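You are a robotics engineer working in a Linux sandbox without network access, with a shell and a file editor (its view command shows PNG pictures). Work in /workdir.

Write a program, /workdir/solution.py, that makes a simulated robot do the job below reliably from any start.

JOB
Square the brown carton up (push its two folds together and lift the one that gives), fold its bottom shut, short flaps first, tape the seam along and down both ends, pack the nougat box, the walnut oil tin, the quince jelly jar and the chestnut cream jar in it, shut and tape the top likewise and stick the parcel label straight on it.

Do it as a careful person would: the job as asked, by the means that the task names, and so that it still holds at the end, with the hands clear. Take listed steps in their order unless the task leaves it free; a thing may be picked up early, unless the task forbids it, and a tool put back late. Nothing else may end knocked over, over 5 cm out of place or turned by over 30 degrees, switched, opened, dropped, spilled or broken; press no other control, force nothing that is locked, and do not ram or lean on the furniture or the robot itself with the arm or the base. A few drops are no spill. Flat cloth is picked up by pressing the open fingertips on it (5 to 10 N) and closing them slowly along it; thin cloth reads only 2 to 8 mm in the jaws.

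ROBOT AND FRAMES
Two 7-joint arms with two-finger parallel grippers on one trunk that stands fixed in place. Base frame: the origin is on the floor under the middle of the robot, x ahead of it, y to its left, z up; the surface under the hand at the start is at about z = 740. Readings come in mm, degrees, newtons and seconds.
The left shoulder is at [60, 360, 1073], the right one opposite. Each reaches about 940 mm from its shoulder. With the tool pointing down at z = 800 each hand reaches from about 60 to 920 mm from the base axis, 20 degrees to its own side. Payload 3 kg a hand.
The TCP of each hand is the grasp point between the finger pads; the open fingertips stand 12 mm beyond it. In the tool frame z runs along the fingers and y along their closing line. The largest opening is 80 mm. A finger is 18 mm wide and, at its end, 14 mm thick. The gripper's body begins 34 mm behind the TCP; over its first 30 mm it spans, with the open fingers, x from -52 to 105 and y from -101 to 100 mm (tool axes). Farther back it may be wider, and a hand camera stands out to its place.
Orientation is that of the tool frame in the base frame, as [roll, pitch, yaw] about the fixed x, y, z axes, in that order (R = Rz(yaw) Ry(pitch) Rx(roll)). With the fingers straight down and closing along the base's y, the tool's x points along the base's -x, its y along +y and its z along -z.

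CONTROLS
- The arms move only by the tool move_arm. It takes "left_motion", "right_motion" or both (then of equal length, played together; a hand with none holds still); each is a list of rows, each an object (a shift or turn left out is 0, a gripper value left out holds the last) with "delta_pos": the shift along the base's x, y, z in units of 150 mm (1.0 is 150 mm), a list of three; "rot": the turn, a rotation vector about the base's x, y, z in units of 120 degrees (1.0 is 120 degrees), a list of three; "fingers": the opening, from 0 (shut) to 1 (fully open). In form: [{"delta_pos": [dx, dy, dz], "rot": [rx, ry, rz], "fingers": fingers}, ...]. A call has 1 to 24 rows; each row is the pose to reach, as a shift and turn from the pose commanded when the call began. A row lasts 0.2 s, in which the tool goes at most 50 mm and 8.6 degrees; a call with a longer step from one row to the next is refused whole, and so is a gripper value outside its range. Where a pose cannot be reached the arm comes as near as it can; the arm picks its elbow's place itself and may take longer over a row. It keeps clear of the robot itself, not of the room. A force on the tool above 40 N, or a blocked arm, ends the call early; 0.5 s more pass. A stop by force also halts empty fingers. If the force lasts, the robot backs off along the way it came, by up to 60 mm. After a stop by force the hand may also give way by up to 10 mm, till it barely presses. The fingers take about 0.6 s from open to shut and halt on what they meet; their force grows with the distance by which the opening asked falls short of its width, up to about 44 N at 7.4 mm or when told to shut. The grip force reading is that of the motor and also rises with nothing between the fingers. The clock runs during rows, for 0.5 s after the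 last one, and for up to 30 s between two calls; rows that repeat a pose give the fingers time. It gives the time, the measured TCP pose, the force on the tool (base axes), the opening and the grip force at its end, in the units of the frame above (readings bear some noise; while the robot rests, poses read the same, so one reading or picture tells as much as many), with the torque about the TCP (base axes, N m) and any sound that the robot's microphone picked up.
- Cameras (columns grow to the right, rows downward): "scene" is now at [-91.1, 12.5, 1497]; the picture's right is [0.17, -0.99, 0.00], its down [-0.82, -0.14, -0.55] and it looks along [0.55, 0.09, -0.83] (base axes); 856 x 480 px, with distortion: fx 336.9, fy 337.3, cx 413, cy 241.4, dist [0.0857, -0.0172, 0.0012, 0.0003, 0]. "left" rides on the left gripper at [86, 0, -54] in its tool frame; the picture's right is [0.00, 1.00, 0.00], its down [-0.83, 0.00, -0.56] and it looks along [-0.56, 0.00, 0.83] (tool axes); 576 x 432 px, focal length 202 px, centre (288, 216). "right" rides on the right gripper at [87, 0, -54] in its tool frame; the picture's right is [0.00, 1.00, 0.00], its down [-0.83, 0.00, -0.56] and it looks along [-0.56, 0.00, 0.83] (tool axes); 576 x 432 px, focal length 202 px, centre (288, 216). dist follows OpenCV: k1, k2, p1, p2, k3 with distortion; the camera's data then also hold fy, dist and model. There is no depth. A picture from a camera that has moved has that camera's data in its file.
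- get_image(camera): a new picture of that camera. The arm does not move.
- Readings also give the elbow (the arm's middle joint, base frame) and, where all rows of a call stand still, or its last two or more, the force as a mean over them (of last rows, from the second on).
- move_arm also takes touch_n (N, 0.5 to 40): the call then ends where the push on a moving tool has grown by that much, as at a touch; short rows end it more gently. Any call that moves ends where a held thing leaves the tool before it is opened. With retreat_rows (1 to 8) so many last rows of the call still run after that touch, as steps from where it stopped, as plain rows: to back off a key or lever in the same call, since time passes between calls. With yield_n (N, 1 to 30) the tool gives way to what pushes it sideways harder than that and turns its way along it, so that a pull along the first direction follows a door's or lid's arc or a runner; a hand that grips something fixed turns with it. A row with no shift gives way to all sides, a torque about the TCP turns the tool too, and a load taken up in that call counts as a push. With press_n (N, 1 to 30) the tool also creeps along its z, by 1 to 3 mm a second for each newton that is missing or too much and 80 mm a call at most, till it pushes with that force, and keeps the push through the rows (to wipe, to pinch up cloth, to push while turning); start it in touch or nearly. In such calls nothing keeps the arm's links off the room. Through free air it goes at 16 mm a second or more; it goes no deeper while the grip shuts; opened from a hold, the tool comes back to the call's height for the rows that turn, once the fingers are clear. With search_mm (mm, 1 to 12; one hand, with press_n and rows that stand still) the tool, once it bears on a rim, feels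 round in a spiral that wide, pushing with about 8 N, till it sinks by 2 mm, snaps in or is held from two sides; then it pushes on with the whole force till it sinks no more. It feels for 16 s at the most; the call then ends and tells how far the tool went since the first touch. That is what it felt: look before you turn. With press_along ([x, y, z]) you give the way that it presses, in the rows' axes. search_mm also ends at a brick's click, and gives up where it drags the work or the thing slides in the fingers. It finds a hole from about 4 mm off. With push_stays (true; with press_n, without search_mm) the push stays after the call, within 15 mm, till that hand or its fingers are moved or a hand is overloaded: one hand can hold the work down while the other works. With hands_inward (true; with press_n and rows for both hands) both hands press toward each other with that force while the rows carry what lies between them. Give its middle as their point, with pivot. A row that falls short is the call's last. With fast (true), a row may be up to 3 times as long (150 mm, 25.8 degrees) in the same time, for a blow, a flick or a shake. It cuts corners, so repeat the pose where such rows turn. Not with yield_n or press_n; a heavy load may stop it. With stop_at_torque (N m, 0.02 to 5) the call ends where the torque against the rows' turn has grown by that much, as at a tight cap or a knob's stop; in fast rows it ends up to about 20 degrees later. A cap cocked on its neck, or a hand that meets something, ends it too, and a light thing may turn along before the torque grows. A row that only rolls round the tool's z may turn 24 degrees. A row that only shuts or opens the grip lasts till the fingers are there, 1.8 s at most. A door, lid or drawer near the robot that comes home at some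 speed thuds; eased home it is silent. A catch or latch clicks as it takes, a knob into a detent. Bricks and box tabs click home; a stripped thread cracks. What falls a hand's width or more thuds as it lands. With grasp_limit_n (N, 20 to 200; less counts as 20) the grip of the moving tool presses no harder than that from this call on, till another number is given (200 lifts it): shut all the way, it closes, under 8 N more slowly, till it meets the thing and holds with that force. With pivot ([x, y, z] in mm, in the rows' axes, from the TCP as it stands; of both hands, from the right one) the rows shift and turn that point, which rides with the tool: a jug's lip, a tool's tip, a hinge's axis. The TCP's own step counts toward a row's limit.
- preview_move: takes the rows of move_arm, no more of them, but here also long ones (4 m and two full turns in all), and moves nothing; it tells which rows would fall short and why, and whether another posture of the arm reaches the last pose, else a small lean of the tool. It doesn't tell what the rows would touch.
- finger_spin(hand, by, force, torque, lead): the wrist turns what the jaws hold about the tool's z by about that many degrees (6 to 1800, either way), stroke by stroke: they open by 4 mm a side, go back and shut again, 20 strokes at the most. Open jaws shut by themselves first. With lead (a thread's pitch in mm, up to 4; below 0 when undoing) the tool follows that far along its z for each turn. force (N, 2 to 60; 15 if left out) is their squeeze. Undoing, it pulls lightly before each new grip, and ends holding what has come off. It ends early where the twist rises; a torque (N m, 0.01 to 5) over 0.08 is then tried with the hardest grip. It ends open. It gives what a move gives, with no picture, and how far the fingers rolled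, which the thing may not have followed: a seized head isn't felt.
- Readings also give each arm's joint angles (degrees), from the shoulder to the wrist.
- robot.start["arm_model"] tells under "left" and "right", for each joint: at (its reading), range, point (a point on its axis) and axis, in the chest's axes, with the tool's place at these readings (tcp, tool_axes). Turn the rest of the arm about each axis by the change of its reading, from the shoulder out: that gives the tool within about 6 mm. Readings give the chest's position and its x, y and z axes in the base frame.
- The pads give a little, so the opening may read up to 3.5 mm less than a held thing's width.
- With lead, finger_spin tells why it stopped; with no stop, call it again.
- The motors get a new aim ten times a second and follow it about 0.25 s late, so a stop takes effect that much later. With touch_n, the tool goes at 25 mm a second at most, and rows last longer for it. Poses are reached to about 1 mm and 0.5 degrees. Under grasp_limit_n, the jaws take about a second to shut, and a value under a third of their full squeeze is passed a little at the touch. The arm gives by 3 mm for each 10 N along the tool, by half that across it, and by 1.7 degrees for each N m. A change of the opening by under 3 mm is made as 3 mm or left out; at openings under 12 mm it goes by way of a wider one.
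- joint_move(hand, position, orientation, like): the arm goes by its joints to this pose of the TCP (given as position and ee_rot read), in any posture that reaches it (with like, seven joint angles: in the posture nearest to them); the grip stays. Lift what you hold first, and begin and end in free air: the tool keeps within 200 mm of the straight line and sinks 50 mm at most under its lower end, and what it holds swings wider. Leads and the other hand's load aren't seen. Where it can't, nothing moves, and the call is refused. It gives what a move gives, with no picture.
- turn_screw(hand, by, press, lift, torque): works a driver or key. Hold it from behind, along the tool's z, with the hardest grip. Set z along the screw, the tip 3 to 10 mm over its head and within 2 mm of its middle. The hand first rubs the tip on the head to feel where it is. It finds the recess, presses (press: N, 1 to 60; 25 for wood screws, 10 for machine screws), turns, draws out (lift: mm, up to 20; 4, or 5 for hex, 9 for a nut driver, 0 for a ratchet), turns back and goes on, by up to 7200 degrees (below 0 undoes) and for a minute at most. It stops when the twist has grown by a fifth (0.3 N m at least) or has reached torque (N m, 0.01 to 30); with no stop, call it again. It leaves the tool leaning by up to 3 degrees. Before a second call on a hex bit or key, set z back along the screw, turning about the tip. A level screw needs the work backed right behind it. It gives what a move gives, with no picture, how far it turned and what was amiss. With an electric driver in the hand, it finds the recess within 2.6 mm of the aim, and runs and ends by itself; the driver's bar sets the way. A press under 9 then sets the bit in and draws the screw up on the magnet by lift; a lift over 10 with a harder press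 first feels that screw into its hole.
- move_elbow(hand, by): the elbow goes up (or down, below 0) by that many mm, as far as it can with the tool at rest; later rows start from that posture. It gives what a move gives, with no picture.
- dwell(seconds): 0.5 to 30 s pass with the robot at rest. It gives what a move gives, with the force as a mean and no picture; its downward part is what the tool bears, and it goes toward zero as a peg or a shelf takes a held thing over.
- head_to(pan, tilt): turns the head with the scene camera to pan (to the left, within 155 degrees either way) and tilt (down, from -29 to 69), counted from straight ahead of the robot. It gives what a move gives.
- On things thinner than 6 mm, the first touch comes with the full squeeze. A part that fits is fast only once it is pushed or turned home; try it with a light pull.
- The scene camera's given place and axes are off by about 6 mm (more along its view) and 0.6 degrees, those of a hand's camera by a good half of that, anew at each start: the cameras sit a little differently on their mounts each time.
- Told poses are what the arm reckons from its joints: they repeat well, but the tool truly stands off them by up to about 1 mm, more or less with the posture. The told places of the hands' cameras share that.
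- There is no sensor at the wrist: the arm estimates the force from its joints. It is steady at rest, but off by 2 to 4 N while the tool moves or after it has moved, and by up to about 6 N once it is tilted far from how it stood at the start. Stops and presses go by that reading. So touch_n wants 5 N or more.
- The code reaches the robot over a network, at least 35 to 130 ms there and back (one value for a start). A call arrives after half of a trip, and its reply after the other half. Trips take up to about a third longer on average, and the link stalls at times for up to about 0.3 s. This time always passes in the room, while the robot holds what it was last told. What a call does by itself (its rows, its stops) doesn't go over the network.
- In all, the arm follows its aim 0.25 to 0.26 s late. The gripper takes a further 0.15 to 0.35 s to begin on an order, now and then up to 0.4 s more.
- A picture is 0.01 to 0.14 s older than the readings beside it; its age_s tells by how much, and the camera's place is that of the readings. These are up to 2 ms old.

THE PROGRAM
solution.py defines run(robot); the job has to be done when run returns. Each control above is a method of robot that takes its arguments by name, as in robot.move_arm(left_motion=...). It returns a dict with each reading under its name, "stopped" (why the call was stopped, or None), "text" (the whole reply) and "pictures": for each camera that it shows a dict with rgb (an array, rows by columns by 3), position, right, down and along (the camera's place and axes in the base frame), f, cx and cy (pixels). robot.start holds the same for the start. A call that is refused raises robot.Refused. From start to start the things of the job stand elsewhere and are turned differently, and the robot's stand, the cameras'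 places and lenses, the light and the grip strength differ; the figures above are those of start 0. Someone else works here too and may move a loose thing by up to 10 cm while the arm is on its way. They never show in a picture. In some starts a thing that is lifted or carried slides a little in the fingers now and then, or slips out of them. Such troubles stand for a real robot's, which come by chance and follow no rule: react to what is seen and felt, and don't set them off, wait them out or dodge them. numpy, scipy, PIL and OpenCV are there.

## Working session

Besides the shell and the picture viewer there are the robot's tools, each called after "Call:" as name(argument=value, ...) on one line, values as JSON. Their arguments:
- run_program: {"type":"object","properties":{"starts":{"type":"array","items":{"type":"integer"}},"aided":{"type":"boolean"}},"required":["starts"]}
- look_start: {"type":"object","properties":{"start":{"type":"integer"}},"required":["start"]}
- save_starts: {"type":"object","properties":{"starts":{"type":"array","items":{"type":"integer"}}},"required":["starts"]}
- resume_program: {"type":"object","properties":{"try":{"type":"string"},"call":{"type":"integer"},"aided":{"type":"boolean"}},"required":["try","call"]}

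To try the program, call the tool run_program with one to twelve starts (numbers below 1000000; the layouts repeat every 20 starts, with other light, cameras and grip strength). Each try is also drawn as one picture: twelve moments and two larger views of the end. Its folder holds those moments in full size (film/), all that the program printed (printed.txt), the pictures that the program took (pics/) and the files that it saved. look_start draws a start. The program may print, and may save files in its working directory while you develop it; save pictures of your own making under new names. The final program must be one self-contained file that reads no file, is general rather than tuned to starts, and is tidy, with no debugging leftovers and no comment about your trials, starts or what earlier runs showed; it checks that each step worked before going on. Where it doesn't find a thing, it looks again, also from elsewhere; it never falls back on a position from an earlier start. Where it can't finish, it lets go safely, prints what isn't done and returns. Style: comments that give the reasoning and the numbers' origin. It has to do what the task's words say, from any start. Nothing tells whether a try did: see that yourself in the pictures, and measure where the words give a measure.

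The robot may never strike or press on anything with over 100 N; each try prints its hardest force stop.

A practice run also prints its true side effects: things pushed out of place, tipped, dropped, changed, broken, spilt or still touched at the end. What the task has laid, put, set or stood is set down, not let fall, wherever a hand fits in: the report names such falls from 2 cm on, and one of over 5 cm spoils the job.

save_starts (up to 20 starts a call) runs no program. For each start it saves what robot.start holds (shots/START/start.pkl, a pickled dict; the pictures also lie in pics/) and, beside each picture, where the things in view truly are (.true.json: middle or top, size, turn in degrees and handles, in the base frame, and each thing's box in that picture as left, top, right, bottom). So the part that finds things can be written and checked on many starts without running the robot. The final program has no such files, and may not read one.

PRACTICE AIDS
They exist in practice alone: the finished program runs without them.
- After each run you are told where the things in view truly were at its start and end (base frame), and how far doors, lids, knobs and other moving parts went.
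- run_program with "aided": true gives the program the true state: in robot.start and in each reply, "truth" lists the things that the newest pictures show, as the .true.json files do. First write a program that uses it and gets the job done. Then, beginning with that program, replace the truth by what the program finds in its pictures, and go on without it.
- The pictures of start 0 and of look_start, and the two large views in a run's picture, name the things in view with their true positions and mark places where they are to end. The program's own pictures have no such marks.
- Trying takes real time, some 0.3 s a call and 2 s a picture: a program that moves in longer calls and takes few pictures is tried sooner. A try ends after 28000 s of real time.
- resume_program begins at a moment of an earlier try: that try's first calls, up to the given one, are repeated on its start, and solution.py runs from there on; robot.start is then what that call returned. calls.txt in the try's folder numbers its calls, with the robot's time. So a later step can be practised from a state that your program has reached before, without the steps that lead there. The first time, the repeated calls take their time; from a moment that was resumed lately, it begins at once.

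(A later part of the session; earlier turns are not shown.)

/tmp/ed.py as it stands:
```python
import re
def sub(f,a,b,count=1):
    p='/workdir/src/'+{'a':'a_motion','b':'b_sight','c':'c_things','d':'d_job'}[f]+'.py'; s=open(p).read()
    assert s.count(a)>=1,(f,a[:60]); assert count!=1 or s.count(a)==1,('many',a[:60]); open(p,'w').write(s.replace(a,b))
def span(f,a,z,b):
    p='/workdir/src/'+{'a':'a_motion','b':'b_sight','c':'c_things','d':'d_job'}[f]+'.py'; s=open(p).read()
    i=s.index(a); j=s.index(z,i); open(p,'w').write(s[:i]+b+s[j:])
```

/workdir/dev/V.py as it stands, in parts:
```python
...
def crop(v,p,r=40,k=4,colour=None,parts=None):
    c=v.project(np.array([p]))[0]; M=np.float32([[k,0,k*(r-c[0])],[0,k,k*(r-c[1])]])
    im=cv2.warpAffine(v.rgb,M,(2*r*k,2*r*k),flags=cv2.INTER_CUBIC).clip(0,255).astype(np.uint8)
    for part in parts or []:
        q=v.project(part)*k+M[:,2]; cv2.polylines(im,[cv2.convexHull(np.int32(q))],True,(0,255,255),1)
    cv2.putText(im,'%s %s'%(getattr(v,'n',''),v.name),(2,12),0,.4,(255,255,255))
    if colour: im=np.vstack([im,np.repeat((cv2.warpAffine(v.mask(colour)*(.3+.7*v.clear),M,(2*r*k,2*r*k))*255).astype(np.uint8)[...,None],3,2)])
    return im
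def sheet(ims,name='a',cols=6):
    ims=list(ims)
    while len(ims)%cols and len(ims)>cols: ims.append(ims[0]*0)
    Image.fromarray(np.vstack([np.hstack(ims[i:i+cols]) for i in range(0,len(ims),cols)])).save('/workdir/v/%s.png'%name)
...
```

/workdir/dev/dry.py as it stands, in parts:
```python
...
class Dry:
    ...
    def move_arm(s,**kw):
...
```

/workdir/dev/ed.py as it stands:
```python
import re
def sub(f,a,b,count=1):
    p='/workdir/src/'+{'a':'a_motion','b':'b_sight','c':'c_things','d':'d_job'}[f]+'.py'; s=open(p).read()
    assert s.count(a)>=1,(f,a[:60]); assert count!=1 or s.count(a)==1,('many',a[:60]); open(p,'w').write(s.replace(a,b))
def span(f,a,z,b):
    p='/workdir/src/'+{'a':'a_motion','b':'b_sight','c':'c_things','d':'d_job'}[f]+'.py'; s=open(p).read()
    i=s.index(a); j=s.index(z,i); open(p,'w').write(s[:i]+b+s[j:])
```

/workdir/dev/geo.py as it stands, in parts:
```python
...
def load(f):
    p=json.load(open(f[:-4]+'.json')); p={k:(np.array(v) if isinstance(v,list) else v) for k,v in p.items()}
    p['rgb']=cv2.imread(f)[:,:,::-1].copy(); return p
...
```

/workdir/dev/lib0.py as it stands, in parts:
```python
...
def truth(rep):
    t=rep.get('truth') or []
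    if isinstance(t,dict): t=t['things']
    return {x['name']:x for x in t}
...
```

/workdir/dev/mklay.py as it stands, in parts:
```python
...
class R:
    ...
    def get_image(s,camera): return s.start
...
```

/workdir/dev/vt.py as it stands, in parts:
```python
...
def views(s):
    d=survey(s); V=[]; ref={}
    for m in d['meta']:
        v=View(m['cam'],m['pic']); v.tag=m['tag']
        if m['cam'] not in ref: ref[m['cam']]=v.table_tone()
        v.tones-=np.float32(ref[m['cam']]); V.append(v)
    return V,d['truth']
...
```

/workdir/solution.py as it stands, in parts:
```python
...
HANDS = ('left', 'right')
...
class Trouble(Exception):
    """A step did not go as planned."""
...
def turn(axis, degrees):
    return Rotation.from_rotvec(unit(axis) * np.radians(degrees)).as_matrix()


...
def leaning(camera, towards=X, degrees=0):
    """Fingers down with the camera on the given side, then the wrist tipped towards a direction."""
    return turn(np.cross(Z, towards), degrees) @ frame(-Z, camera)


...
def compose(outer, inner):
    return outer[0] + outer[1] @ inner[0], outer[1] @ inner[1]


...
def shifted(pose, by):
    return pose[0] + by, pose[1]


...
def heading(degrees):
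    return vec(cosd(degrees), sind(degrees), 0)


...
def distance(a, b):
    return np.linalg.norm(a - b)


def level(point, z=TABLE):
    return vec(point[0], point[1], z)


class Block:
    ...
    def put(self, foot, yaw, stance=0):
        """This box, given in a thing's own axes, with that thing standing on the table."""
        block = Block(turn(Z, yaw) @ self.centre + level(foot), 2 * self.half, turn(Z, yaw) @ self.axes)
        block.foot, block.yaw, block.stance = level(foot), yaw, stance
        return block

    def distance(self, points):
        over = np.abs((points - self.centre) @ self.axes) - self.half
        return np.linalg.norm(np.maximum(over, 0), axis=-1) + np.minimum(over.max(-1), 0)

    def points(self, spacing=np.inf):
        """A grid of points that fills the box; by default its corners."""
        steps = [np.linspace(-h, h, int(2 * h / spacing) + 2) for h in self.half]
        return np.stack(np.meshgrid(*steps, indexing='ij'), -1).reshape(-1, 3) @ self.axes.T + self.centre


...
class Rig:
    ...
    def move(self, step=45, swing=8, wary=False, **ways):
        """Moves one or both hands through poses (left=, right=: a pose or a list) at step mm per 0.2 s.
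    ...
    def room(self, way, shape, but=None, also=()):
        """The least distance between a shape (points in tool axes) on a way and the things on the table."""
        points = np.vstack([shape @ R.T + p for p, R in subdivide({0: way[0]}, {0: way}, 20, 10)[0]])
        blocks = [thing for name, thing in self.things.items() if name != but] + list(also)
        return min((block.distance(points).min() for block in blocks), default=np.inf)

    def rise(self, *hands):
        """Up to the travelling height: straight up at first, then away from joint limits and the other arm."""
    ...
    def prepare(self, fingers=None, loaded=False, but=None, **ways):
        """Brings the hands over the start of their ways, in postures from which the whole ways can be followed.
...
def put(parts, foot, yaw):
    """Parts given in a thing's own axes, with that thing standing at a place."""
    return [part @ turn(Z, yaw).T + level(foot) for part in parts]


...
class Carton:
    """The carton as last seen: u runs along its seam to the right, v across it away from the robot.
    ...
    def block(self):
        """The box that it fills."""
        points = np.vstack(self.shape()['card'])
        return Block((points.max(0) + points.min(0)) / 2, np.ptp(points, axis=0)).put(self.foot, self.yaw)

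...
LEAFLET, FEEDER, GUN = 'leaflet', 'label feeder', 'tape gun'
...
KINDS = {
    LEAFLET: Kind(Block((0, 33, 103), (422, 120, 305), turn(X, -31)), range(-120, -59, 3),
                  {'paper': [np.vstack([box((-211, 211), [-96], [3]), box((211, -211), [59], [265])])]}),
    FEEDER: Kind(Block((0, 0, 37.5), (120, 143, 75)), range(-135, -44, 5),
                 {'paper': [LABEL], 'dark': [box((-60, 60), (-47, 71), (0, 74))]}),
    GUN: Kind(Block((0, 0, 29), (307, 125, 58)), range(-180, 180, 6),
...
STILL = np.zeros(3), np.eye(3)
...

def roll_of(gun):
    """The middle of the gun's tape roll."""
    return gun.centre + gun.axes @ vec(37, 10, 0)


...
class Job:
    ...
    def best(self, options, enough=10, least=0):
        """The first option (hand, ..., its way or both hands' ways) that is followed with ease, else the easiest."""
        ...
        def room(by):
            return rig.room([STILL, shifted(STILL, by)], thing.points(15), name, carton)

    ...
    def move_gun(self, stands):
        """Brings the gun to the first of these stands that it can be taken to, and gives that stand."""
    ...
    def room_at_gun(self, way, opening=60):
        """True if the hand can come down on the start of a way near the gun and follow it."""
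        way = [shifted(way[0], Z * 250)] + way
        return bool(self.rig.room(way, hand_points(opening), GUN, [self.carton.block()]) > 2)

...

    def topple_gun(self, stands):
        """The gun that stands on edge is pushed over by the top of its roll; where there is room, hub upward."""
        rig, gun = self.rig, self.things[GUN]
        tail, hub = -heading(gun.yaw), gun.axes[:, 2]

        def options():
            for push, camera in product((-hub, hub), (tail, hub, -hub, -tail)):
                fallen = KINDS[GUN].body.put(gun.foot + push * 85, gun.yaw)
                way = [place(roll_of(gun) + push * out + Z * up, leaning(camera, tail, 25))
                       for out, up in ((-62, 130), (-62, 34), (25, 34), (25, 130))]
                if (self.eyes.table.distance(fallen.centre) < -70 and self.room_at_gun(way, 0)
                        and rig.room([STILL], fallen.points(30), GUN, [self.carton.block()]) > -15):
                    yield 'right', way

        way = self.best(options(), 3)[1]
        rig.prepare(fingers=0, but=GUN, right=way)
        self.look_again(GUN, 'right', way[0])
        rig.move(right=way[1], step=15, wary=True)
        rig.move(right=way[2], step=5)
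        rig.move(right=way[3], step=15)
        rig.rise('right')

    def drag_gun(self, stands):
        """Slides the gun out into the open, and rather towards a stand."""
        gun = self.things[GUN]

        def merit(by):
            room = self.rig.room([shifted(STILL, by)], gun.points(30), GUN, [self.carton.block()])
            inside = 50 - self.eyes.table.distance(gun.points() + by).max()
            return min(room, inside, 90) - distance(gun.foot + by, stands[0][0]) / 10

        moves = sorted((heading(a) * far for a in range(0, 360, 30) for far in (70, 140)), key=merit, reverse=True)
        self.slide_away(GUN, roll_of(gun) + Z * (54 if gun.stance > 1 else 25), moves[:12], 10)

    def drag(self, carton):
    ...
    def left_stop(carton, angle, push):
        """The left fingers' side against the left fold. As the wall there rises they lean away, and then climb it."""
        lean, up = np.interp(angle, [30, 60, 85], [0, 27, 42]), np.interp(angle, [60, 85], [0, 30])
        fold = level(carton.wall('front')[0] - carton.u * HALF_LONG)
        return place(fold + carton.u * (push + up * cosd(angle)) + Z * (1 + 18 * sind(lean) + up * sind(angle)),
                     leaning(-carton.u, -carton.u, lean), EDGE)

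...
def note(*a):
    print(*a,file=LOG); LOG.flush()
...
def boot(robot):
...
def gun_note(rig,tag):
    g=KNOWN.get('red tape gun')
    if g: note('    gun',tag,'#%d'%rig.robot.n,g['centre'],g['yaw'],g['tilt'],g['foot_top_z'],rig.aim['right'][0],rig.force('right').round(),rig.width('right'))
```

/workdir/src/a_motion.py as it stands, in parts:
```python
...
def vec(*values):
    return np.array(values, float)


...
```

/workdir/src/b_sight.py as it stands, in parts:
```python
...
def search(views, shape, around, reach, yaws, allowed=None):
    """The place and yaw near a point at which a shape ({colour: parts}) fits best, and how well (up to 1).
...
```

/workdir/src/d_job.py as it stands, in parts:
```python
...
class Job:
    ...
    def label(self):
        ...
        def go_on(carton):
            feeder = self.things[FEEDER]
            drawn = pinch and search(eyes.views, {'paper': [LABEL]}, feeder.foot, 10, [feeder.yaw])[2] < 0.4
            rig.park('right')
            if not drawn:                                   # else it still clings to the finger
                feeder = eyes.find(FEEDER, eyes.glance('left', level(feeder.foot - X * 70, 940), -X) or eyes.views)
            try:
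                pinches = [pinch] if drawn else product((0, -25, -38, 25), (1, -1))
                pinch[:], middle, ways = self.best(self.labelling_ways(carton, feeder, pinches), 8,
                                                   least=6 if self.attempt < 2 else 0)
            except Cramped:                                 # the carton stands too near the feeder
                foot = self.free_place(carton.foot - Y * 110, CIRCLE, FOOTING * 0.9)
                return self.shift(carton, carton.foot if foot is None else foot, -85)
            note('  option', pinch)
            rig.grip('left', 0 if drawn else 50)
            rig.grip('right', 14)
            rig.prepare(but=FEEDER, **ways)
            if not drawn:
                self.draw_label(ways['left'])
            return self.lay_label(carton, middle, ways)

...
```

```bash
cd /workdir && grep -n "STOP\|TROUBLE\|^==" runs/101_start36/log.txt | head -8 | cut -c1-200; n=$(grep -n "STOP" runs/101_start36/log.txt | head -1 | cut -d: -f1); sed -n "$((n-8)),$((n+50))p" runs/101_start36/log.txt | grep -v "plan \|  check [lnwqc]" | cut -c1-170
```

```text
1:== 0 find everything and make room #0 0s
39:== 1 square the carton up #81 185s
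72:  #129 STOP stopped in row 9 (left hand): the force on the tool passed its limit at 40 N (the readings are from after the stop); the commanded pose is now the mea
73:TROUBLE square the carton up stopped in row 9 (left hand): the force on the tool passed its limit at 40 N (the readings are from after the stop); the commanded pose is now the measured one
126:== 2 fold the bottom #196 392s
163:== 3 tape the bottom #261 519s
331:  #466 STOP stopped in row 24 (right hand): the held thing left the tool; the commanded pose is now the measured one
332:TROUBLE gun stopped in row 24 (right hand): the held thing left the tool; the commanded pose is now the measured one
     #124 (19.4, [473.0, -237.0, 742.0], -88.0, 0) f0 r-0 b0 l0 / f0 r-0 b0 l0 L [ 3. -1. -0.] R [0. 1. 1.]
ACT square the carton up go_on #124
  #129 STOP stopped in row 9 (left hand): the force on the tool passed its limit at 40 N (the readings are from after the stop); the commanded pose is now the mea
TROUBLE square the carton up stopped in row 9 (left hand): the force on the tool passed its limit at 40 N (the readings are from after the stop); the commanded pose is no
  carton [ 476.1 -308.8  -88.4   15.9    3.7    1.2    4.7    0.7] 0.9 0.98 ERR [ 1.1 -0. ] -0.4 -0.0 [3.7 1.2 4.7 0.7]
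  check tape gun [ 443.4 -747.9 -166.4] 0.72 0.83 ERR [1.4 2.1] -1.4
     #146 (15.9, [473.0, -237.0, 742.0], -88.0, 0) f0 r-0 b0 l0 / f0 r-0 b0 l0 L [ 1. -1. -0.] R [ 1. -0.  0.]
ACT square the carton up go_on #146
    at 92 #157 (90.2, [473.0, -236.0, 742.0], -88.0, 0) f0 r-0 b0 l0 / f0 r-0 b0 l0 L [-1.  8. -0.] R [-2. -4. 14.]
    free #158 (90.5, [473.0, -236.0, 742.0], -88.0, 0) f0 r-0 b0 l0 / f0 r-0 b0 l0 L [2. 1. 0.] R [-2. -2. 14.]
    at 131 #162 (132.0, [473.0, -240.0, 742.0], -89.0, 0) f0 r-0 b0 l0 / f0 r-0 b0 l0 L [1. 1. 0.] R [0. 1. 3.]
  carton [ 475.2 -264.8  -88.4   72.2    2.7    1.3   -0.     0.5] 0.84 0.94 ERR [1.2 0.4] -0.4 0.4 [ 2.7  1.3 -0.   0.5]
  check tape gun [ 443.4 -747.8 -166.3] 0.72 0.86 ERR [1.4 2.2] -1.3
     #176 (71.8, [473.0, -242.0, 742.0], -88.0, 0) f0 r-0 b0 l0 / f0 r-0 b0 l0 L [ 2. -0.  0.] R [ 0. -1.  0.]
ACT square the carton up go_on #176
  best 2 8
  best 1 24
    roll 1 #181 (71.8, [473.0, -242.0, 742.0], -88.0, 0) f0 r-0 b0 l0 / f0 r-0 b0 l0 L [-0.  1.  2.] R [-0. -0.  3.]
    roll 2 #182 (72.2, [473.0, -244.0, 742.0], -88.0, 0) f0 r-0 b0 l0 / f0 r-0 b0 l0 L [-0.  4.  1.] R [ 1. -2.  0.]
    roll 4 #183 (95.5, [475.0, -288.0, 747.0], -89.0, 1) f0 r-0 b0 l0 / f0 r-0 b0 l0 L [ 2. 10. -2.] R [ 0. -9. -0.]
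    roll 13 #184 (97.9, [405.0, -266.0, 873.0], -90.0, 90) f0 r-0 b0 l0 / f0 r-0 b0 l0 L [-0. 12. -5.] R [ 0. -8.  0.]
    roll 14 #185 (98.0, [406.0, -266.0, 867.0], -90.0, 90) f0 r-0 b0 l0 / f0 r-0 b0 l0 L [-1. 11. -4.] R [-0. -8.  1.]
    roll 15 #186 (91.3, [404.0, -254.0, 866.0], -89.0, 90) f0 r-0 b0 l0 / f0 r-0 b0 l0 L [ 2.  2. -4.] R [-2.  2.  0.]
  carton [ 483.2 -251.1  -89.5   91.9   -1.9    1.4    3.     2.5] 0.71 0.83 ERR [2.2 0.1] -0.5 0.6 [-1.9  1.4  3.   2.5]
  check tape gun [ 443.7 -747.7 -166.3] 0.71 0.87 ERR [1.7 2.3] -1.3
```

```bash
cd /workdir && sed -n "66,72p" runs/101_start36/log.txt | cut -c1-200;  sed -n 125,131p runs/101_start36/calls.txt | cut -c1-250; sed -n "325,372p" runs/101_start36/log.txt | grep -v "plan \|  check [lnwqc]" | cut -c1-150; for s in 33 42; do sed -n '/^== 8/,$p' runs/101_start$s/log.txt | grep "label\|plan left" | grep -v check | head -16 | cut -c1-140; done
```

```text
  check quince jelly jar [289.4 109.6   0.2] 0.72 0.77 ERR [-0.6 -0.4] 0
  check chestnut cream jar [388.8 137.8  -0.1] 0.85 1.0 ERR [-1.2 -1.2] 0
     #124 (19.4, [473.0, -237.0, 742.0], -88.0, 0) f0 r-0 b0 l0 / f0 r-0 b0 l0 L [ 3. -1. -0.] R [0. 1. 1.]
ACT square the carton up go_on #124
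  plan right (24, True, array([-23., -16.,  -0., 127.,  20.,  79., -31.]))
  plan left (10, False, array([ 35.,   2.,  11., 114.,  25.,  46., -57.]))
  #129 STOP stopped in row 9 (left hand): the force on the tool passed its limit at 40 N (the readings are from after the stop); the commanded pose is now the mea
125 231.8 s move_arm
126 235.0 s joint_move
127 236.4 s move_arm
128 238.6 s move_arm
129 241.3 s move_arm
130 242.6 s move_arm
131 244.0 s move_arm
  hub [0.6 3.3 2.5] 0.6
    gun in hand: centre err [ 1.1  0.3 -0.9] roller side err -1.0 [ 2.  1. -4.]
  top 8.0
  #463 heard: snap
  hub [1.1 0.4 0.1] 0.86
    gun in hand: centre err [ 1.   1.1 -2.3] roller side err 0.9 [ 3. -2. -4.]
  #466 STOP stopped in row 24 (right hand): the held thing left the tool; the commanded pose is now the measured one
TROUBLE gun stopped in row 24 (right hand): the held thing left the tool; the commanded pose is now the measured one
    tape right [31. 33. 38. 45.] 1.0
    tape scene [49. 65. 66. 67.] 1.0
    tape left [42. 46. 47. 54.] 1.0
    tape right [60. 61. 62. 64.] 1.0
    tape right [43. 44. 45. 48.] 1.0
    tape right [11. 11. 12. 32.] 1.0
  carton [ 450.6 -189.2  -59.5   90.4   90.    90.    90.    90. ] 0.87 0.78 ERR [2.1 0.3] 0.5 0.6 [0. 0. 0. 0.]
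  check tape gun [ 574.9 -615.1 -177.4] 0.24 0.16 ERR [-23.1 -24.1] 3.6 0
  check tape gun [ 574.1 -618.9 -159.3] 0.25 0.33 ERR [-23.9 -27.9] 21.7 1
  check tape gun [ 594.9 -593.4 -180. ] 0.29 0.69 ERR [-3.1 -2.4] 1.0 2
  check tape gun [ 571.4 -624.4 -182.3] 0.23 0.13 ERR [-26.6 -33.4] -1.3 3
  spot tape gun [ 702.4 -587.3  140.3] 0.3 0.22 ERR [104.4   3.7] -38.7 0
  spot tape gun [ 617.4 -604.1 -157.8] 0.39 0.34 ERR [ 19.4 -13.1] 23.2 1
  spot tape gun [ 595.1 -591.9 -181.1] 0.5 0.75 ERR [-2.9 -0.9] -0.1 2
  spot tape gun [ 598.7 -600.4 -176.3] 0.43 0.5 ERR [ 0.7 -9.4] 4.7 3
  best 1 15
  spot tape gun [ 605.1 -593.8   -8.3] 0.2 0.22 ERR [ 7.1 -2.8] -7.3 0
  spot tape gun [ 525.2 -546.3  -15.9] 0.34 0.07 ERR [-72.8  44.7] -14.9 1
  spot tape gun [ 538.5 -555.7  -30. ] 0.35 0.08 ERR [-59.5  35.3] -29.0 2
  spot tape gun [ 544.7 -562.4  -35.5] 0.34 0.02 ERR [-53.3  28.6] -34.5 3
  MOVED #508 red tape gun [598.0, -591.0, 789.0] [596.0, -530.0, 789.0]
  spot tape gun [ 709.3 -550.8  150. ] 0.25 0.22 ERR [113.3 -20.8] -21.0 0
  spot tape gun [ 623.7 -550.1 -162.7] 0.34 0.29 ERR [ 27.7 -20.1] 26.3 1
  spot tape gun [ 593.9 -527.1  169. ] 0.46 0.6 ERR [-2.1  2.9] -2.0 2
  spot tape gun [ 595.6 -530.   169.8] 0.4 0.38 ERR [-0.4  0. ] -1.2 3
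== 8 stick the label on #1111 2006s
  label [-12.7 115.6   0. ] 3.0 0.03
ACT stick the label on go_on #1111
  plan left (34, True, array([ 21.,  -7.,  -2., 118.,  -0.,  69.,  19.]))
  spot label feeder [622.1 191.  -77. ] 0.61 1.0 ERR [-0.8 -0.2] 0.0
  plan left (11, True, array([  34.,  -14.,    7.,  136.,  -64.,   68., -172.]))
    label drawn [598.0, 186.0, 815.0] -77.0 0 [814.0, 816.0] [ 1.  2. -1.]
    label laid [598.0, 186.0, 815.0] -77.0 0 [814.0, 816.0] [1. 1. 0.]
    label dabbed [598.0, 186.0, 815.0] -77.0 0 [814.0, 816.0] [ 0. -2.  1.]
  plan left (34, False, array([ 40., -24.,  -4., 135.,  -2.,  69.,  37.]))
  label [ -6.5 113.8   0. ] 0.0 0.02
ACT stick the label on go_on #1175
  plan left (34, True, array([ 31.,  -7., -12., 118.,  -1.,  69.,  20.]))
  spot label feeder [621.8 190.9 -76.9] 0.65 1.0 ERR [-1.1 -0.3] 0.1
  plan left (11, True, array([  43.,  -14.,   -1.,  135.,  -65.,   70., -171.]))
    label pinched [600.0, 186.0, 824.0] -77.0 0 [815.0, 833.0] [ 4. -0.  8.]
== 8 stick the label on #1001 1836s
  label [-24.3  46.2   0. ] -9.0 0.07
ACT stick the label on go_on #1001
  plan left (34, True, array([ 22.,  -9.,   3., 120.,   0.,  69.,  25.]))
  spot label feeder [588.8 145.3 -75.7] 0.45 1.0 ERR [-0.2 -0.5] -0.7
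  plan left (11, True, array([  40.,  -11.,    9.,  132.,  -60.,   76., -169.]))
    label drawn [564.0, 139.0, 815.0] -75.0 0 [814.0, 816.0] [-0.  2.  0.]
    label laid [564.0, 139.0, 815.0] -75.0 0 [814.0, 816.0] [0. 0. 2.]
    label dabbed [564.0, 139.0, 815.0] -75.0 0 [814.0, 816.0] [1. 3. 1.]
  plan left (34, False, array([ 40., -24.,  -4., 135.,  -2.,  69.,  37.]))
  label [-24.2  46.2   0. ] -9.000000000000007 0.08
ACT stick the label on go_on #1065
  plan left (34, True, array([ 34.,  -9.,  -8., 120.,  -1.,  69.,  26.]))
  spot label feeder [588.9 145.2 -75.5] 0.49 1.0 ERR [-0.1 -0.6] -0.5
  plan left (11, True, array([  50.,  -11.,   -0.,  132.,  -61.,   78., -168.]))
    label pinched [561.0, 138.0, 832.0] -75.0 36 [815.0, 850.0] [-0.  3. 10.]
```

```bash
cd /workdir && python3 - <<'E'
exec(open('/workdir/dev/ed.py').read())
sub('d',"drawn = pinch and search(","drawn = bool(pinch) and search(")
E
cat dev/V.py; ls runs/101_start36/pics | wc -l; sed -n "372,420p" runs/101_start36/log.txt | grep -v "  check [lnwqc]" | cut -c1-130;  ls runs/101_start36/pics | grep png | awk -F_ '$1>=485 && $1<=530' | tr '\n' ' '
```

```text
"""load the views of a run: views(run) -> list of (record, View)"""
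import os,sys,glob,pickle
os.makedirs('/tmp/w',exist_ok=True); os.chdir('/tmp/w')
exec(open('/workdir/solution.py').read().split('\nRESUME=b')[0])
from PIL import Image
note=lambda *a:print(*a)
def load(run,lo=0,hi=1e9):
    d=sorted(glob.glob('/workdir/runs/%s*'%run))[0]; out=[]; f=open(d+'/views.pkl','rb'); pics=sorted(glob.glob(d+'/pics/*.png'),key=lambda p:int(os.path.basename(p).split('_')[0]))
    recs=[]
    while True:
        try: recs.append(pickle.load(f))
        except EOFError: break
    for r,p in zip(recs[::-1],pics[::-1]):
        if not lo<=r['n']<=hi: continue
        assert r['name'] in p,(r['n'],p)
        v=View(r['name'],dict(r['pic'],rgb=np.array(Image.open(p).convert('RGB'))),r['told'],r['error'])
        v.clear=np.unpackbits(r['clear'])[:v.clear.size].reshape(v.clear.shape).astype(np.float32); v.tones-=np.float32(r['tone']); v.n=r['n']; v.truth=pickle.loads(r['truth']); v.file=p
        out.append(v)
    return out[::-1]
def crop(v,p,r=40,k=4,colour=None,parts=None):
    c=v.project(np.array([p]))[0]; M=np.float32([[k,0,k*(r-c[0])],[0,k,k*(r-c[1])]])
    im=cv2.warpAffine(v.rgb,M,(2*r*k,2*r*k),flags=cv2.INTER_CUBIC).clip(0,255).astype(np.uint8)
    for part in parts or []:
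        q=v.project(part)*k+M[:,2]; cv2.polylines(im,[cv2.convexHull(np.int32(q))],True,(0,255,255),1)
    cv2.putText(im,'%s %s'%(getattr(v,'n',''),v.name),(2,12),0,.4,(255,255,255))
    if colour: im=np.vstack([im,np.repeat((cv2.warpAffine(v.mask(colour)*(.3+.7*v.clear),M,(2*r*k,2*r*k))*255).astype(np.uint8)[...,None],3,2)])
    return im
def sheet(ims,name='a',cols=6):
    ims=list(ims)
    while len(ims)%cols and len(ims)>cols: ims.append(ims[0]*0)
    Image.fromarray(np.vstack([np.hstack(ims[i:i+cols]) for i in range(0,len(ims),cols)])).save('/workdir/v/%s.png'%name)
import json
def start_views(n):
    s=pickle.load(open(f'/workdir/shots/{n}/start.pkl','rb')); T={}
    class R:
        start=s
        def dwell(r,**k): return s
        def get_image(r,camera): return s
    e=Eyes(Rig(R())); V=[_view(e,c) for c in CAMERAS]
    for f in glob.glob(f'/workdir/shots/{n}/pics/*.true.json'):
        t=json.load(open(f)); T.update({x['name']:x for x in (t['things'] if isinstance(t,dict) else t)})
    return e,V,T
852
  spot tape gun [ 595.6 -530.   169.8] 0.4 0.38 ERR [-0.4  0. ] -1.2 3
  best 1 15
  plan right (15, False, array([ -40.,   13.,   20.,   91.,   -8.,  102., -188.]))
  spot tape gun [ 602.3 -532.3  -13.9] 0.2 0.18 ERR [ 6.3 -2.3] -4.9 0
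  spot tape gun [ 470.8 -491.4  156. ] 0.34 0.26 ERR [-125.2   38.6] -15.0 1
  spot tape gun [ 586.4 -530.1  170.2] 0.35 0.65 ERR [-9.6 -0.1] -0.8 2
  spot tape gun [ 520.9 -501.9  -32. ] 0.34 0.02 ERR [-75.1  28.1] -23.0 3
  MOVED #520 red tape gun [596.0, -530.0, 789.0] [602.0, -464.0, 789.0]
  spot tape gun [ 204.1 -647.3   85.3] 0.25 0.38 ERR [-397.9 -183.3] -77.7 0
  spot tape gun [ 633.5 -478.1 -179.6] 0.39 0.41 ERR [ 31.5 -14.1] 17.4 1
  spot tape gun [ 601.  -462.6  161.4] 0.56 0.61 ERR [-1.   1.4] -1.6 2
  spot tape gun [ 602.4 -466.3  163.6] 0.52 0.41 ERR [ 0.4 -2.3] 0.6 3
  best 1 15
  plan right (15, False, array([  -8.,   11.,    3.,   93.,    5.,  100., -167.]))
  spot tape gun [ 542.8 -470.3  164.3] 0.22 0.18 ERR [-59.2  -6.3] 1.3 0
  spot tape gun [ 551.4 -480.9 -168.4] 0.3 0.03 ERR [-50.6 -16.9] 28.6 1
  spot tape gun [ 592.7 -463.5  162.1] 0.35 0.92 ERR [-9.3  0.5] -0.9 2
  spot tape gun [ 520.6 -449.6    6.7] 0.36 0.07 ERR [-81.4  14.4] 23.7 3
  MOVED #532 red tape gun [602.0, -464.0, 789.0] [579.0, -522.0, 789.0]
  spot tape gun [ 693.4 -541.4  150.7] 0.27 0.22 ERR [114.4 -19.4] -21.3 0
  spot tape gun [ 554.2 -516.  -179.5] 0.34 0.29 ERR [-24.8   6. ] 8.5 1
  spot tape gun [ 576.  -518.9  170.1] 0.51 0.6 ERR [-3.   3.1] -1.9 2
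  spot tape gun [ 576.9 -520.2  169.6] 0.44 0.29 ERR [-2.1  1.8] -2.4 3
  best 1 15
  plan right (15, True, array([ -20.,    9.,   -3.,   96.,   -5.,  100., -192.]))
  spot tape gun [ 580.2 -524.7  -14.3] 0.2 0.16 ERR [ 1.2 -2.7] -6.3 0
  spot tape gun [ 452.7 -486.   157.2] 0.33 0.26 ERR [-126.3   36. ] -14.8 1
  spot tape gun [ 506.  -488.9  -36. ] 0.35 0.0 ERR [-73.   33.1] -28.0 2
  spot tape gun [ 514.  -480.8  -44.4] 0.35 0.02 ERR [-65.   41.2] -36.4 3
TROUBLE gun the tape gun is not as it seemed
  plan right (34, True, array([-36., -25.,  -2., 135.,  -1.,  69., -37.]))
  spot tape gun [ 684.1 -534.1  142.8] 0.31 0.21 ERR [105.1 -12.1] -29.2 0
  spot tape gun [ 554.1 -502.3  172.9] 0.32 0.26 ERR [-24.9  19.7] 0.9 1
  spot tape gun [ 576.3 -522.6  171.9] 0.51 0.73 ERR [-2.7 -0.6] -0.1 2
  spot tape gun [442.8 534.1  -2.4] 0.24 0.5 ERR [-136.2 1056.1] 5.6 3
  best 1 15
  plan right (15, False, array([ -52.,   11.,   33.,   95.,  -11.,  100., -190.]))
  spot tape gun [ 584.8 -524.7  -13.1] 0.21 0.18 ERR [ 5.8 -2.7] -5.1 0
  spot tape gun [ 449.8 -488.8  162.1] 0.34 0.21 ERR [-129.2   33.2] -9.9 1
  spot tape gun [ 570.5 -515.4  171.4] 0.35 0.85 ERR [-8.5  6.6] -0.6 2
  spot tape gun [ 506.3 -492.6  -36. ] 0.36 0.0 ERR [-72.7  29.4] -28.0 3
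  MOVED #557 red tape gun [579.0, -522.0, 789.0] [584.0, -459.0, 789.0]
  spot tape gun [ 685.5 -496.3  153.9] 0.25 0.22 ERR [101.5 -37.3] -10.1 0
  spot tape gun [ 619.6 -476.1 -174.2] 0.39 0.41 ERR [ 35.6 -17.1] 21.8 1
  spot tape gun [ 582.5 -457.3  162.8] 0.55 0.56 ERR [-1.5  1.7] -1.2 2
  spot tape gun [ 585.5 -459.5  163.9] 0.5 0.41 ERR [ 1.5 -0.5] -0.1 3
  best 1 15
  plan right (15, False, array([  -8.,    7.,    3.,   98.,    5.,   99., -168.]))
  spot tape gun [ 522.2 -466.8  166.2] 0.21 0.14 ERR [-61.8  -7.8] 2.2 0
493_right.png 507_right.png 522_right.png 527_scene.png 529_left.png 
```

```bash
cd /workdir && ls runs/101_start36/pics | grep png | sort -n | awk -F_ '{print $0}' | sed -n '60,84p' | tr '\n' ' '; python3 - <<'E'
import pickle
f=open('/workdir/runs/101_start36/views.pkl','rb'); R=[]
try:
    while 1: R.append(pickle.load(f))
except EOFError: pass
print(len(R),[(r['n'],r['name']) for r in R if 470<r['n']<535])
E
ls runs/101_start36/pics | grep -c png
```

```text
436_scene.png 438_left.png 440_right.png 456_scene.png 458_left.png 460_right.png 471_right.png 475_right.png 480_right.png 493_right.png 507_right.png 522_right.png 527_scene.png 529_left.png 531_right.png 535_scene.png 537_left.png 539_right.png 542_right.png 544_scene.png 549_right.png 555_right.png 557_scene.png 561_right.png 567_right.png 423 [(479, 'right'), (484, 'scene'), (486, 'left'), (488, 'right'), (492, 'scene'), (494, 'left'), (496, 'right'), (499, 'right'), (501, 'scene'), (506, 'right'), (512, 'right'), (514, 'scene'), (518, 'right'), (524, 'right'), (526, 'scene'), (530, 'right')]
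426
```

```bash
cd /workdir && cat > /tmp/a.py <<'E'
exec(open('/workdir/dev/V.py').read())
V=load('101_start36',495,545)
ims=[]
for v in V:
    if v.name=='right' and v.n in (499,506,518,530):
        ims.append(v.rgb.clip(0,255).astype(np.uint8))
v=[v for v in V if v.n==501][0]; g=v.truth['red tape gun']
ims=[cv2.resize(i,(480,360)) for i in ims[:3]]+[cv2.resize(crop(v,vec(*g['centre']),60,4)[60:420],(480,360))]
sheet(ims,cols=2)
E
python3 /tmp/a.py
```

```text
(no output)
```

View /workdir/v/a.png

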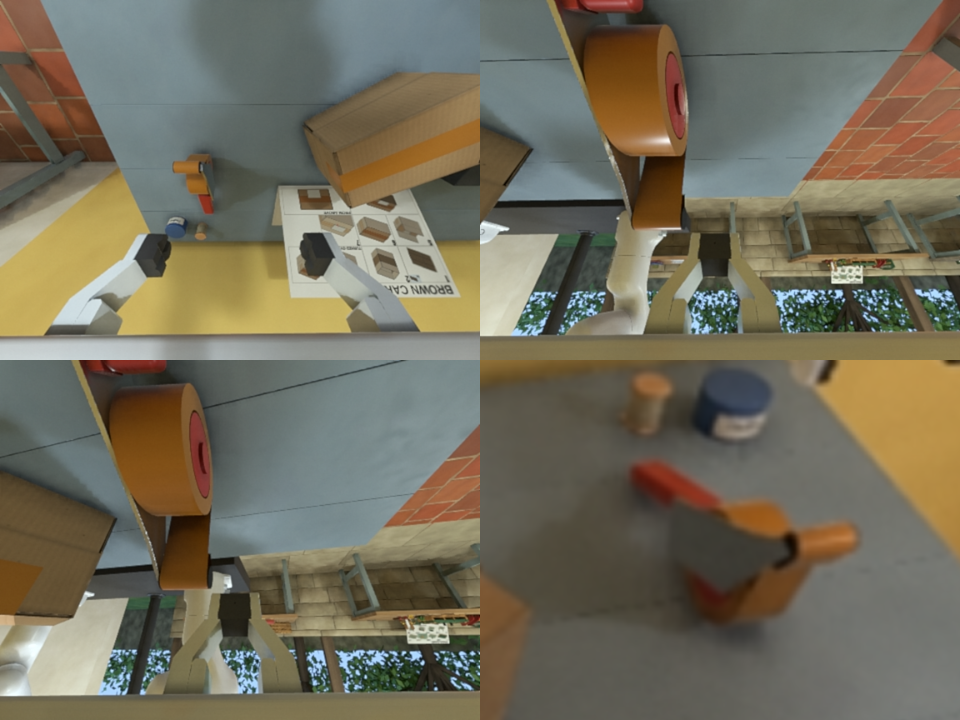

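```bash
cd /workdir && sed -n "55,90p" runs/101_start36/log.txt | grep -v "check" | cut -c1-330; sed -n 118,134p runs/101_start36/calls.txt | tr '\n' ';'; ls runs/101_start36
```

```text
  plan left (11, True, array([ 44.,  10.,   5.,  96.,  -1.,  73., -39.]))
  pushed [-1. 29.  9.] [ -1. -29.   1.]
    top #112 (59.1, [473.0, -237.0, 742.0], -88.0, 0) f0 r-0 b0 l0 / f0 r-0 b0 l0 L [1. 1. 0.] R [-1. -4.  1.]
  plan left (34, True, array([ 42., -10.,   4., 121.,   1.,  69.,  46.]))
  plan right (34, True, array([-32., -24.,  -4., 134.,  -2.,  69., -34.]))
  carton [ 476.2 -307.1  -88.4   19.3    3.8    1.2    0.2    0.6] 0.89 0.96 ERR [1.2 0.4] -0.4 -0.1 [3.8 1.2 0.2 0.6]
     #124 (19.4, [473.0, -237.0, 742.0], -88.0, 0) f0 r-0 b0 l0 / f0 r-0 b0 l0 L [ 3. -1. -0.] R [0. 1. 1.]
ACT square the carton up go_on #124
  plan right (24, True, array([-23., -16.,  -0., 127.,  20.,  79., -31.]))
  plan left (10, False, array([ 35.,   2.,  11., 114.,  25.,  46., -57.]))
  #129 STOP stopped in row 9 (left hand): the force on the tool passed its limit at 40 N (the readings are from after the stop); the commanded pose is now the mea
TROUBLE square the carton up stopped in row 9 (left hand): the force on the tool passed its limit at 40 N (the readings are from after the stop); the commanded pose is now the measured one
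  plan left (34, False, array([-31., -31.,   0., 140.,   0.,  71., -31.]))
  plan right (34, True, array([-30., -25.,  -7., 135.,  -3.,  70., -35.]))
  plan right (34, True, array([-29., -29.,  -0., 139.,  -0.,  70., -29.]))
  plan left (34, False, array([ 41., -16.,   1., 128.,   0.,  69.,  42.]))
  carton [ 476.1 -308.8  -88.4   15.9    3.7    1.2    4.7    0.7] 0.9 0.98 ERR [ 1.1 -0. ] -0.4 -0.0 [3.7 1.2 4.7 0.7]
     #146 (15.9, [473.0, -237.0, 742.0], -88.0, 0) f0 r-0 b0 l0 / f0 r-0 b0 l0 L [ 1. -1. -0.] R [ 1. -0.  0.]
ACT square the carton up go_on #146
  plan right (21, True, array([-23., -17.,  -0., 127.,  19.,  79., -30.]))
  plan left (10, False, array([ 35.,   2.,  11., 114.,  25.,  46., -57.]))
    at 92 #157 (90.2, [473.0, -236.0, 742.0], -88.0, 0) f0 r-0 b0 l0 / f0 r-0 b0 l0 L [-1.  8. -0.] R [-2. -4. 14.]
118 224.2 s move_arm;119 225.3 s dwell;120 225.4 s get_image;121 226.6 s dwell;122 226.7 s get_image;123 227.8 s dwell;124 227.9 s get_image;125 231.8 s move_arm;126 235.0 s joint_move;127 236.4 s move_arm;128 238.6 s move_arm;129 241.3 s move_arm;130 242.6 s move_arm;131 244.0 s move_arm;132 245.2 s move_arm;133 246.8 s move_arm;134 249.5 s move_arm;calls.txt
ck_1.pkl
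ck_2.pkl
ck_3.pkl
ck_4.pkl
film
film.png
log.txt
pics
printed.txt
solution.py
views.pkl
```

```bash
cd /workdir && dev/rs 101_start36 1 && cat >> solution.py <<'E'
def run(robot):
    s=robot.start
    for h in HANDS: print(h,s[h+'_position'],s[h+'_ee_rot'],s[h+'_ft_force'],s[h+'_joint angles'],s[h+'_gripper_width'])
    c=Carton((476.2,-307.1),-88.4,True,skew=19.3); print(shifted(Job.left_stop(c,60,-1),Z*40-c.u*12)[0])
    robot.get_image(camera='scene'); robot.get_image(camera='left')
    for k in range(8):
        s=robot.move_arm(left_motion=[{'delta_pos':[0,0,-5/150]}]); print(s['left_position'],s['left_ft_force'],s['left_ft_torque'],s['stopped'])
        if s['stopped']: break
    robot.get_image(camera='scene')
E
```

```text
101_start36 call 81
```

Call:
resume_program(try="101_start36", call=128, aided=true)

```text
start 36: the program ran to its end; ended at 245 s after 11 calls; force stops 0; side effects: none; picture: runs/102_start36/film.png
truly, at the start (base frame, mm): brown carton middle [385.0, -75.0, 742.0], turned -90.0 degrees; nougat box middle [395.0, 267.0, 757.0], turned 75.0 degrees; brown carton inside top [340.0, -75.0, 818.0], turned -90.0 degrees; walnut oil tin middle [292.0, 268.0, 773.0], turned 108.0 degrees; quince jelly jar middle [290.0, 110.0, 771.0], turned -90.0 degrees; chestnut cream jar middle [390.0, 139.0, 771.0], turned 113.0 degrees; parcel label middle [493.0, 160.0, 815.0], turned -90.0 degrees; leaflet middle [734.0, -150.0, 873.0], turned -90.0 degrees; label feeder middle [531.0, 160.0, 777.0], turned -90.0 degrees; brown carton back top flap middle [474.0, -225.0, 751.0], turned to 0.0 degrees (shut 90.0, open 0.0); brown carton front top flap middle [474.0, -75.0, 742.0], turned to 0.0 degrees (shut 90.0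, open 0.0); brown carton left top flap middle [470.0, -40.0, 748.0], turned to 0.0 degrees (shut 90.0, open 0.0); brown carton back wall middle [385.0, -225.0, 751.0], turned to 178.0 degrees (shut 90.0, open 0.0); brown carton left wall middle [385.0, -40.0, 748.0], turned to 2.0 degrees (shut 90.0, open 0.0); brown carton back bottom flap middle [296.0, -225.0, 751.0], turned to 0.0 degrees (shut 90.0, open 0.0); brown carton left bottom flap middle [300.0, -40.0, 748.0], turned to 0.0 degrees (shut 90.0, open 0.0)
truly, at the end (base frame, mm): brown carton middle [472.0, -237.0, 742.0], turned -88.0 degrees; nougat box middle [395.0, 267.0, 757.0], turned 75.0 degrees; brown carton inside top [427.0, -239.0, 818.0], turned -88.0 degrees; walnut oil tin middle [292.0, 268.0, 773.0], turned 108.0 degrees; quince jelly jar middle [290.0, 110.0, 771.0], turned -90.0 degrees; chestnut cream jar middle [390.0, 139.0, 771.0], turned 113.0 degrees; parcel label middle [493.0, 160.0, 815.0], turned -90.0 degrees; brown carton right wall middle [477.0, -419.0, 766.0], turned to 19.0 degrees (shut 90.0, open 0.0); brown carton left wall middle [470.0, -198.0, 770.0], turned to 19.0 degrees (shut 90.0, open 0.0); brown carton back wall middle [476.0, -379.0, 794.0], turned to 161.0 degrees (shut 90.0, open 0.0); brown carton right top flap middle [562.0, -416.0, 766.0], turned to -0.0 degrees (shut 90.0, open 0.0); brown carton left top flap middle [555.0, -195.0, 770.0], turned to 0.0 degrees (shut 90.0, open 0.0); brown carton right bottom flap middle [392.0, -421.0, 766.0], turned to -0.0 degrees (shut 90.0, open 0.0); brown carton left bottom flap middle [385.0, -200.0, 770.0], turned to 0.0 degrees (shut 90.0, open 0.0); brown carton back top flap middle [565.0, -376.0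, 794.0], turned to 0.0 degrees (shut 90.0, open 0.0); brown carton back bottom flap middle [387.0, -382.0, 794.0], turned to 0.0 degrees (shut 90.0, open 0.0)
truly, parts that move: brown carton back top flap turns from 90 (shut) to 0 (open) degrees: 0 at the start, 0 to 0 on the way, 0 at the end; brown carton front top flap turns from 90 (shut) to 0 (open) degrees: 0 at the start, 0 to 0 on the way, 0 at the end; brown carton left top flap turns from 90 (shut) to 0 (open) degrees: 0 at the start, 0 to 0 on the way, 0 at the end; brown carton back wall turns from 90 (shut) to 0 (open) degrees: 178 at the start, 120.8 to 178 on the way, 161 at the end; brown carton left wall turns from 90 (shut) to 0 (open) degrees: 2 at the start, 2 to 59.2 on the way, 19 at the end; brown carton back bottom flap turns from 90 (shut) to 0 (open) degrees: 0 at the start, 0 to 0 on the way, 0 at the end; brown carton left bottom flap turns from 90 (shut) to 0 (open) degrees: 0 at the start, 0 to 0 on the way, 0 at the end; brown carton front bottom flap turns from 90 (shut) to 0 (open) degrees: 0 at the start, 0 to 0 on the way, 0 at the end
left [470.9, -100.3, 796.1] [179.7, 27.0, 91.5] [0.7, -0.2, 0.6] [34.0, 35.4, 16.7, 119.1, 53.1, 10.1, -93.6] 0.0
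right [481.3, -475.9, 842.4] [158.5, 0.1, -178.3] [0.2, 0.6, -0.6] [-20.4, 11.3, 0.5, 142.3, 32.5, 39.2, -49.3] 45.1
[470.4 -99.9 795.8]
[470.3, -99.9, 790.4] [2.0, 0.9, -0.1] [0.05, -0.01, 0.02] None
[470.3, -100.0, 785.8] [1.1, -0.5, 0.3] [0.08, -0.16, 0.06] None
[470.2, -100.5, 780.5] [0.8, 0.9, 0.1] [0.02, -0.24, -0.1] None
[470.4, -100.8, 775.8] [0.0, 0.4, -0.8] [0.14, -0.18, 0.08] None
[470.4, -100.6, 770.2] [0.7, 0.0, 0.6] [0.2, -0.29, 0.1] None
[470.8, -100.5, 765.5] [0.4, -0.3, -0.1] [0.21, -0.09, 0.02] None
[470.8, -100.8, 760.2] [0.1, 0.5, -0.2] [0.19, -0.15, 0.02] None
[470.9, -100.2, 755.8] [0.5, 1.5, 1.4] [0.06, -0.1, -0.03] None
```

```bash
cd /workdir && python3 - <<'E'
exec(open('/workdir/dev/ed.py').read())
span('d',"    def topple_gun(self, stands):","    def drag_gun(self, stands):",'''    def topple_gun(self, stands):
        """The gun that stands on edge is taken by the top of its roll and tipped over; if there is room, hub upward.

        It falls by itself from 26 degrees on. The hand leans towards the tail, away from the raised roller.
        """
        rig, gun, carton = self.rig, self.things[GUN], [self.carton.block()]
        tail, hub, roll = -heading(gun.yaw), gun.axes[:, 2], roll_of(gun)

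        def options():
            for push, back, camera in product((-hub, hub), (0, 70, 130), (tail, -tail)):
                R, by = leaning(camera, tail, 28), -push * back
                grip, edge = roll - 38 * R[:, 2], level(roll) + push * 27
                way = [(grip, R)] + [compose((edge + by + Z * 3, turn(np.cross(Z, push), a)), (grip - edge, R))
                                     for a in range(0, 43, 7)]
                way.append(shifted(way[-1], -70 * way[-1][1][:, 2]))
                fallen = KINDS[GUN].body.put(gun.foot + by + push * 80, gun.yaw)
                if (self.eyes.table.distance(np.array([fallen.centre, gun.centre + by])).max() < -80
                        and self.room_at_gun(way, 80) and rig.room([STILL], fallen.points(30), GUN, carton) > -10
                        and (not back or rig.room([shifted(STILL, by)], gun.points(30), GUN, carton) > 0)):
                    yield 'right', way

        way = self.best(options(), 5)[1]
        rig.prepare(fingers=80, but=GUN, right=way)
        rig.move(right=shifted(way[0], Z * 90))
        rig.move(right=way[0], step=15, wary=True)
        if not 45 < rig.grip('right', 0) < 65:
            raise Trouble('the tape gun is not where it seemed to be')
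        rig.move(right=way[1:-1], step=10, swing=4)
        gun_note(rig, 'tipped')
        rig.grip('right', 80)
        rig.move(right=way[-1], step=6)
        rig.rise('right')

''')
sub('d',"def roll_of(gun):","def roll_of(gun):")
E
cat > dev/t_edge.py <<'E'
def run(robot):
    try:
        job,_=boot(robot); job.eyes.lost.add(GUN); job.move_gun([job.gun_stand]); gun_note(job.rig,'end')
    except Exception: note(traceback.format_exc()[-900:])
E
dev/rs 101_start36 3 call=488 "stance=dict(shut_above=True,yaw=-60)" && cat dev/t_edge.py >> solution.py
```

```text
101_start36 call 261
```

Call:
resume_program(try="101_start36", call=488, aided=true)

```text
start 36: the program ran to its end; ended at 1022 s after 64 calls; force stops 0; side effects: none; picture: runs/103_start36/film.png
truly, at the start (base frame, mm): brown carton middle [385.0, -75.0, 742.0], turned -90.0 degrees; nougat box middle [395.0, 267.0, 757.0], turned 75.0 degrees; brown carton inside top [340.0, -75.0, 818.0], turned -90.0 degrees; walnut oil tin middle [292.0, 268.0, 773.0], turned 108.0 degrees; quince jelly jar middle [290.0, 110.0, 771.0], turned -90.0 degrees; chestnut cream jar middle [390.0, 139.0, 771.0], turned 113.0 degrees; parcel label middle [493.0, 160.0, 815.0], turned -90.0 degrees; leaflet middle [734.0, -150.0, 873.0], turned -90.0 degrees; label feeder middle [531.0, 160.0, 777.0], turned -90.0 degrees; brown carton back top flap middle [474.0, -225.0, 751.0], turned to 0.0 degrees (shut 90.0, open 0.0); brown carton front top flap middle [474.0, -75.0, 742.0], turned to 0.0 degrees (shut 90.0, open 0.0); brown carton left top flap middle [470.0, -40.0, 748.0], turned to 0.0 degrees (shut 90.0, open 0.0); brown carton back wall middle [385.0, -225.0, 751.0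], turned to 178.0 degrees (shut 90.0, open 0.0); brown carton left wall middle [385.0, -40.0, 748.0], turned to 2.0 degrees (shut 90.0, open 0.0); brown carton back bottom flap middle [296.0, -225.0, 751.0], turned to 0.0 degrees (shut 90.0, open 0.0); brown carton left bottom flap middle [300.0, -40.0, 748.0], turned to 0.0 degrees (shut 90.0, open 0.0)
truly, at the end (base frame, mm): brown carton middle [517.0, -146.0, 866.0], turned 120.0 degrees; nougat box middle [395.0, 267.0, 757.0], turned 75.0 degrees; brown carton inside top [451.0, -185.0, 911.0], turned 120.0 degrees; walnut oil tin middle [292.0, 268.0, 773.0], turned 108.0 degrees; quince jelly jar middle [290.0, 110.0, 771.0], turned -90.0 degrees; chestnut cream jar middle [390.0, 139.0, 771.0], turned 113.0 degrees; parcel label middle [493.0, 160.0, 815.0], turned -90.0 degrees; red tape gun middle [439.0, -751.0, 769.0], turned -165.0 degrees
truly, parts that move: brown carton back top flap turns from 90 (shut) to 0 (open) degrees: 0 at the start, -0.2 to 3.3 on the way, 1.2 at the end; brown carton front top flap turns from 90 (shut) to 0 (open) degrees: 0 at the start, -0.6 to 6.5 on the way, 0.7 at the end; brown carton left top flap turns from 90 (shut) to 0 (open) degrees: 0 at the start, 0 to 0 on the way, -0 at the end; brown carton back wall turns from 90 (shut) to 0 (open) degrees: 178 at the start, 47.2 to 178 on the way, 90.2 at the end; brown carton left wall turns from 90 (shut) to 0 (open) degrees: 2 at the start, 2 to 132.8 on the way, 89.8 at the end; brown carton back bottom flap turns from 90 (shut) to 0 (open) degrees: 0 at the start, -1 to 90.1 on the way, 90 at the end; brown carton left bottom flap turns from 90 (shut) to 0 (open) degrees: 0 at the start, 0 to 109.5 on the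 way, 89.7 at the end; brown carton right bottom flap turns from 90 (shut) to 0 (open) degrees: -0 at the start, -0 to 110.4 on the way, 89.7 at the end
```

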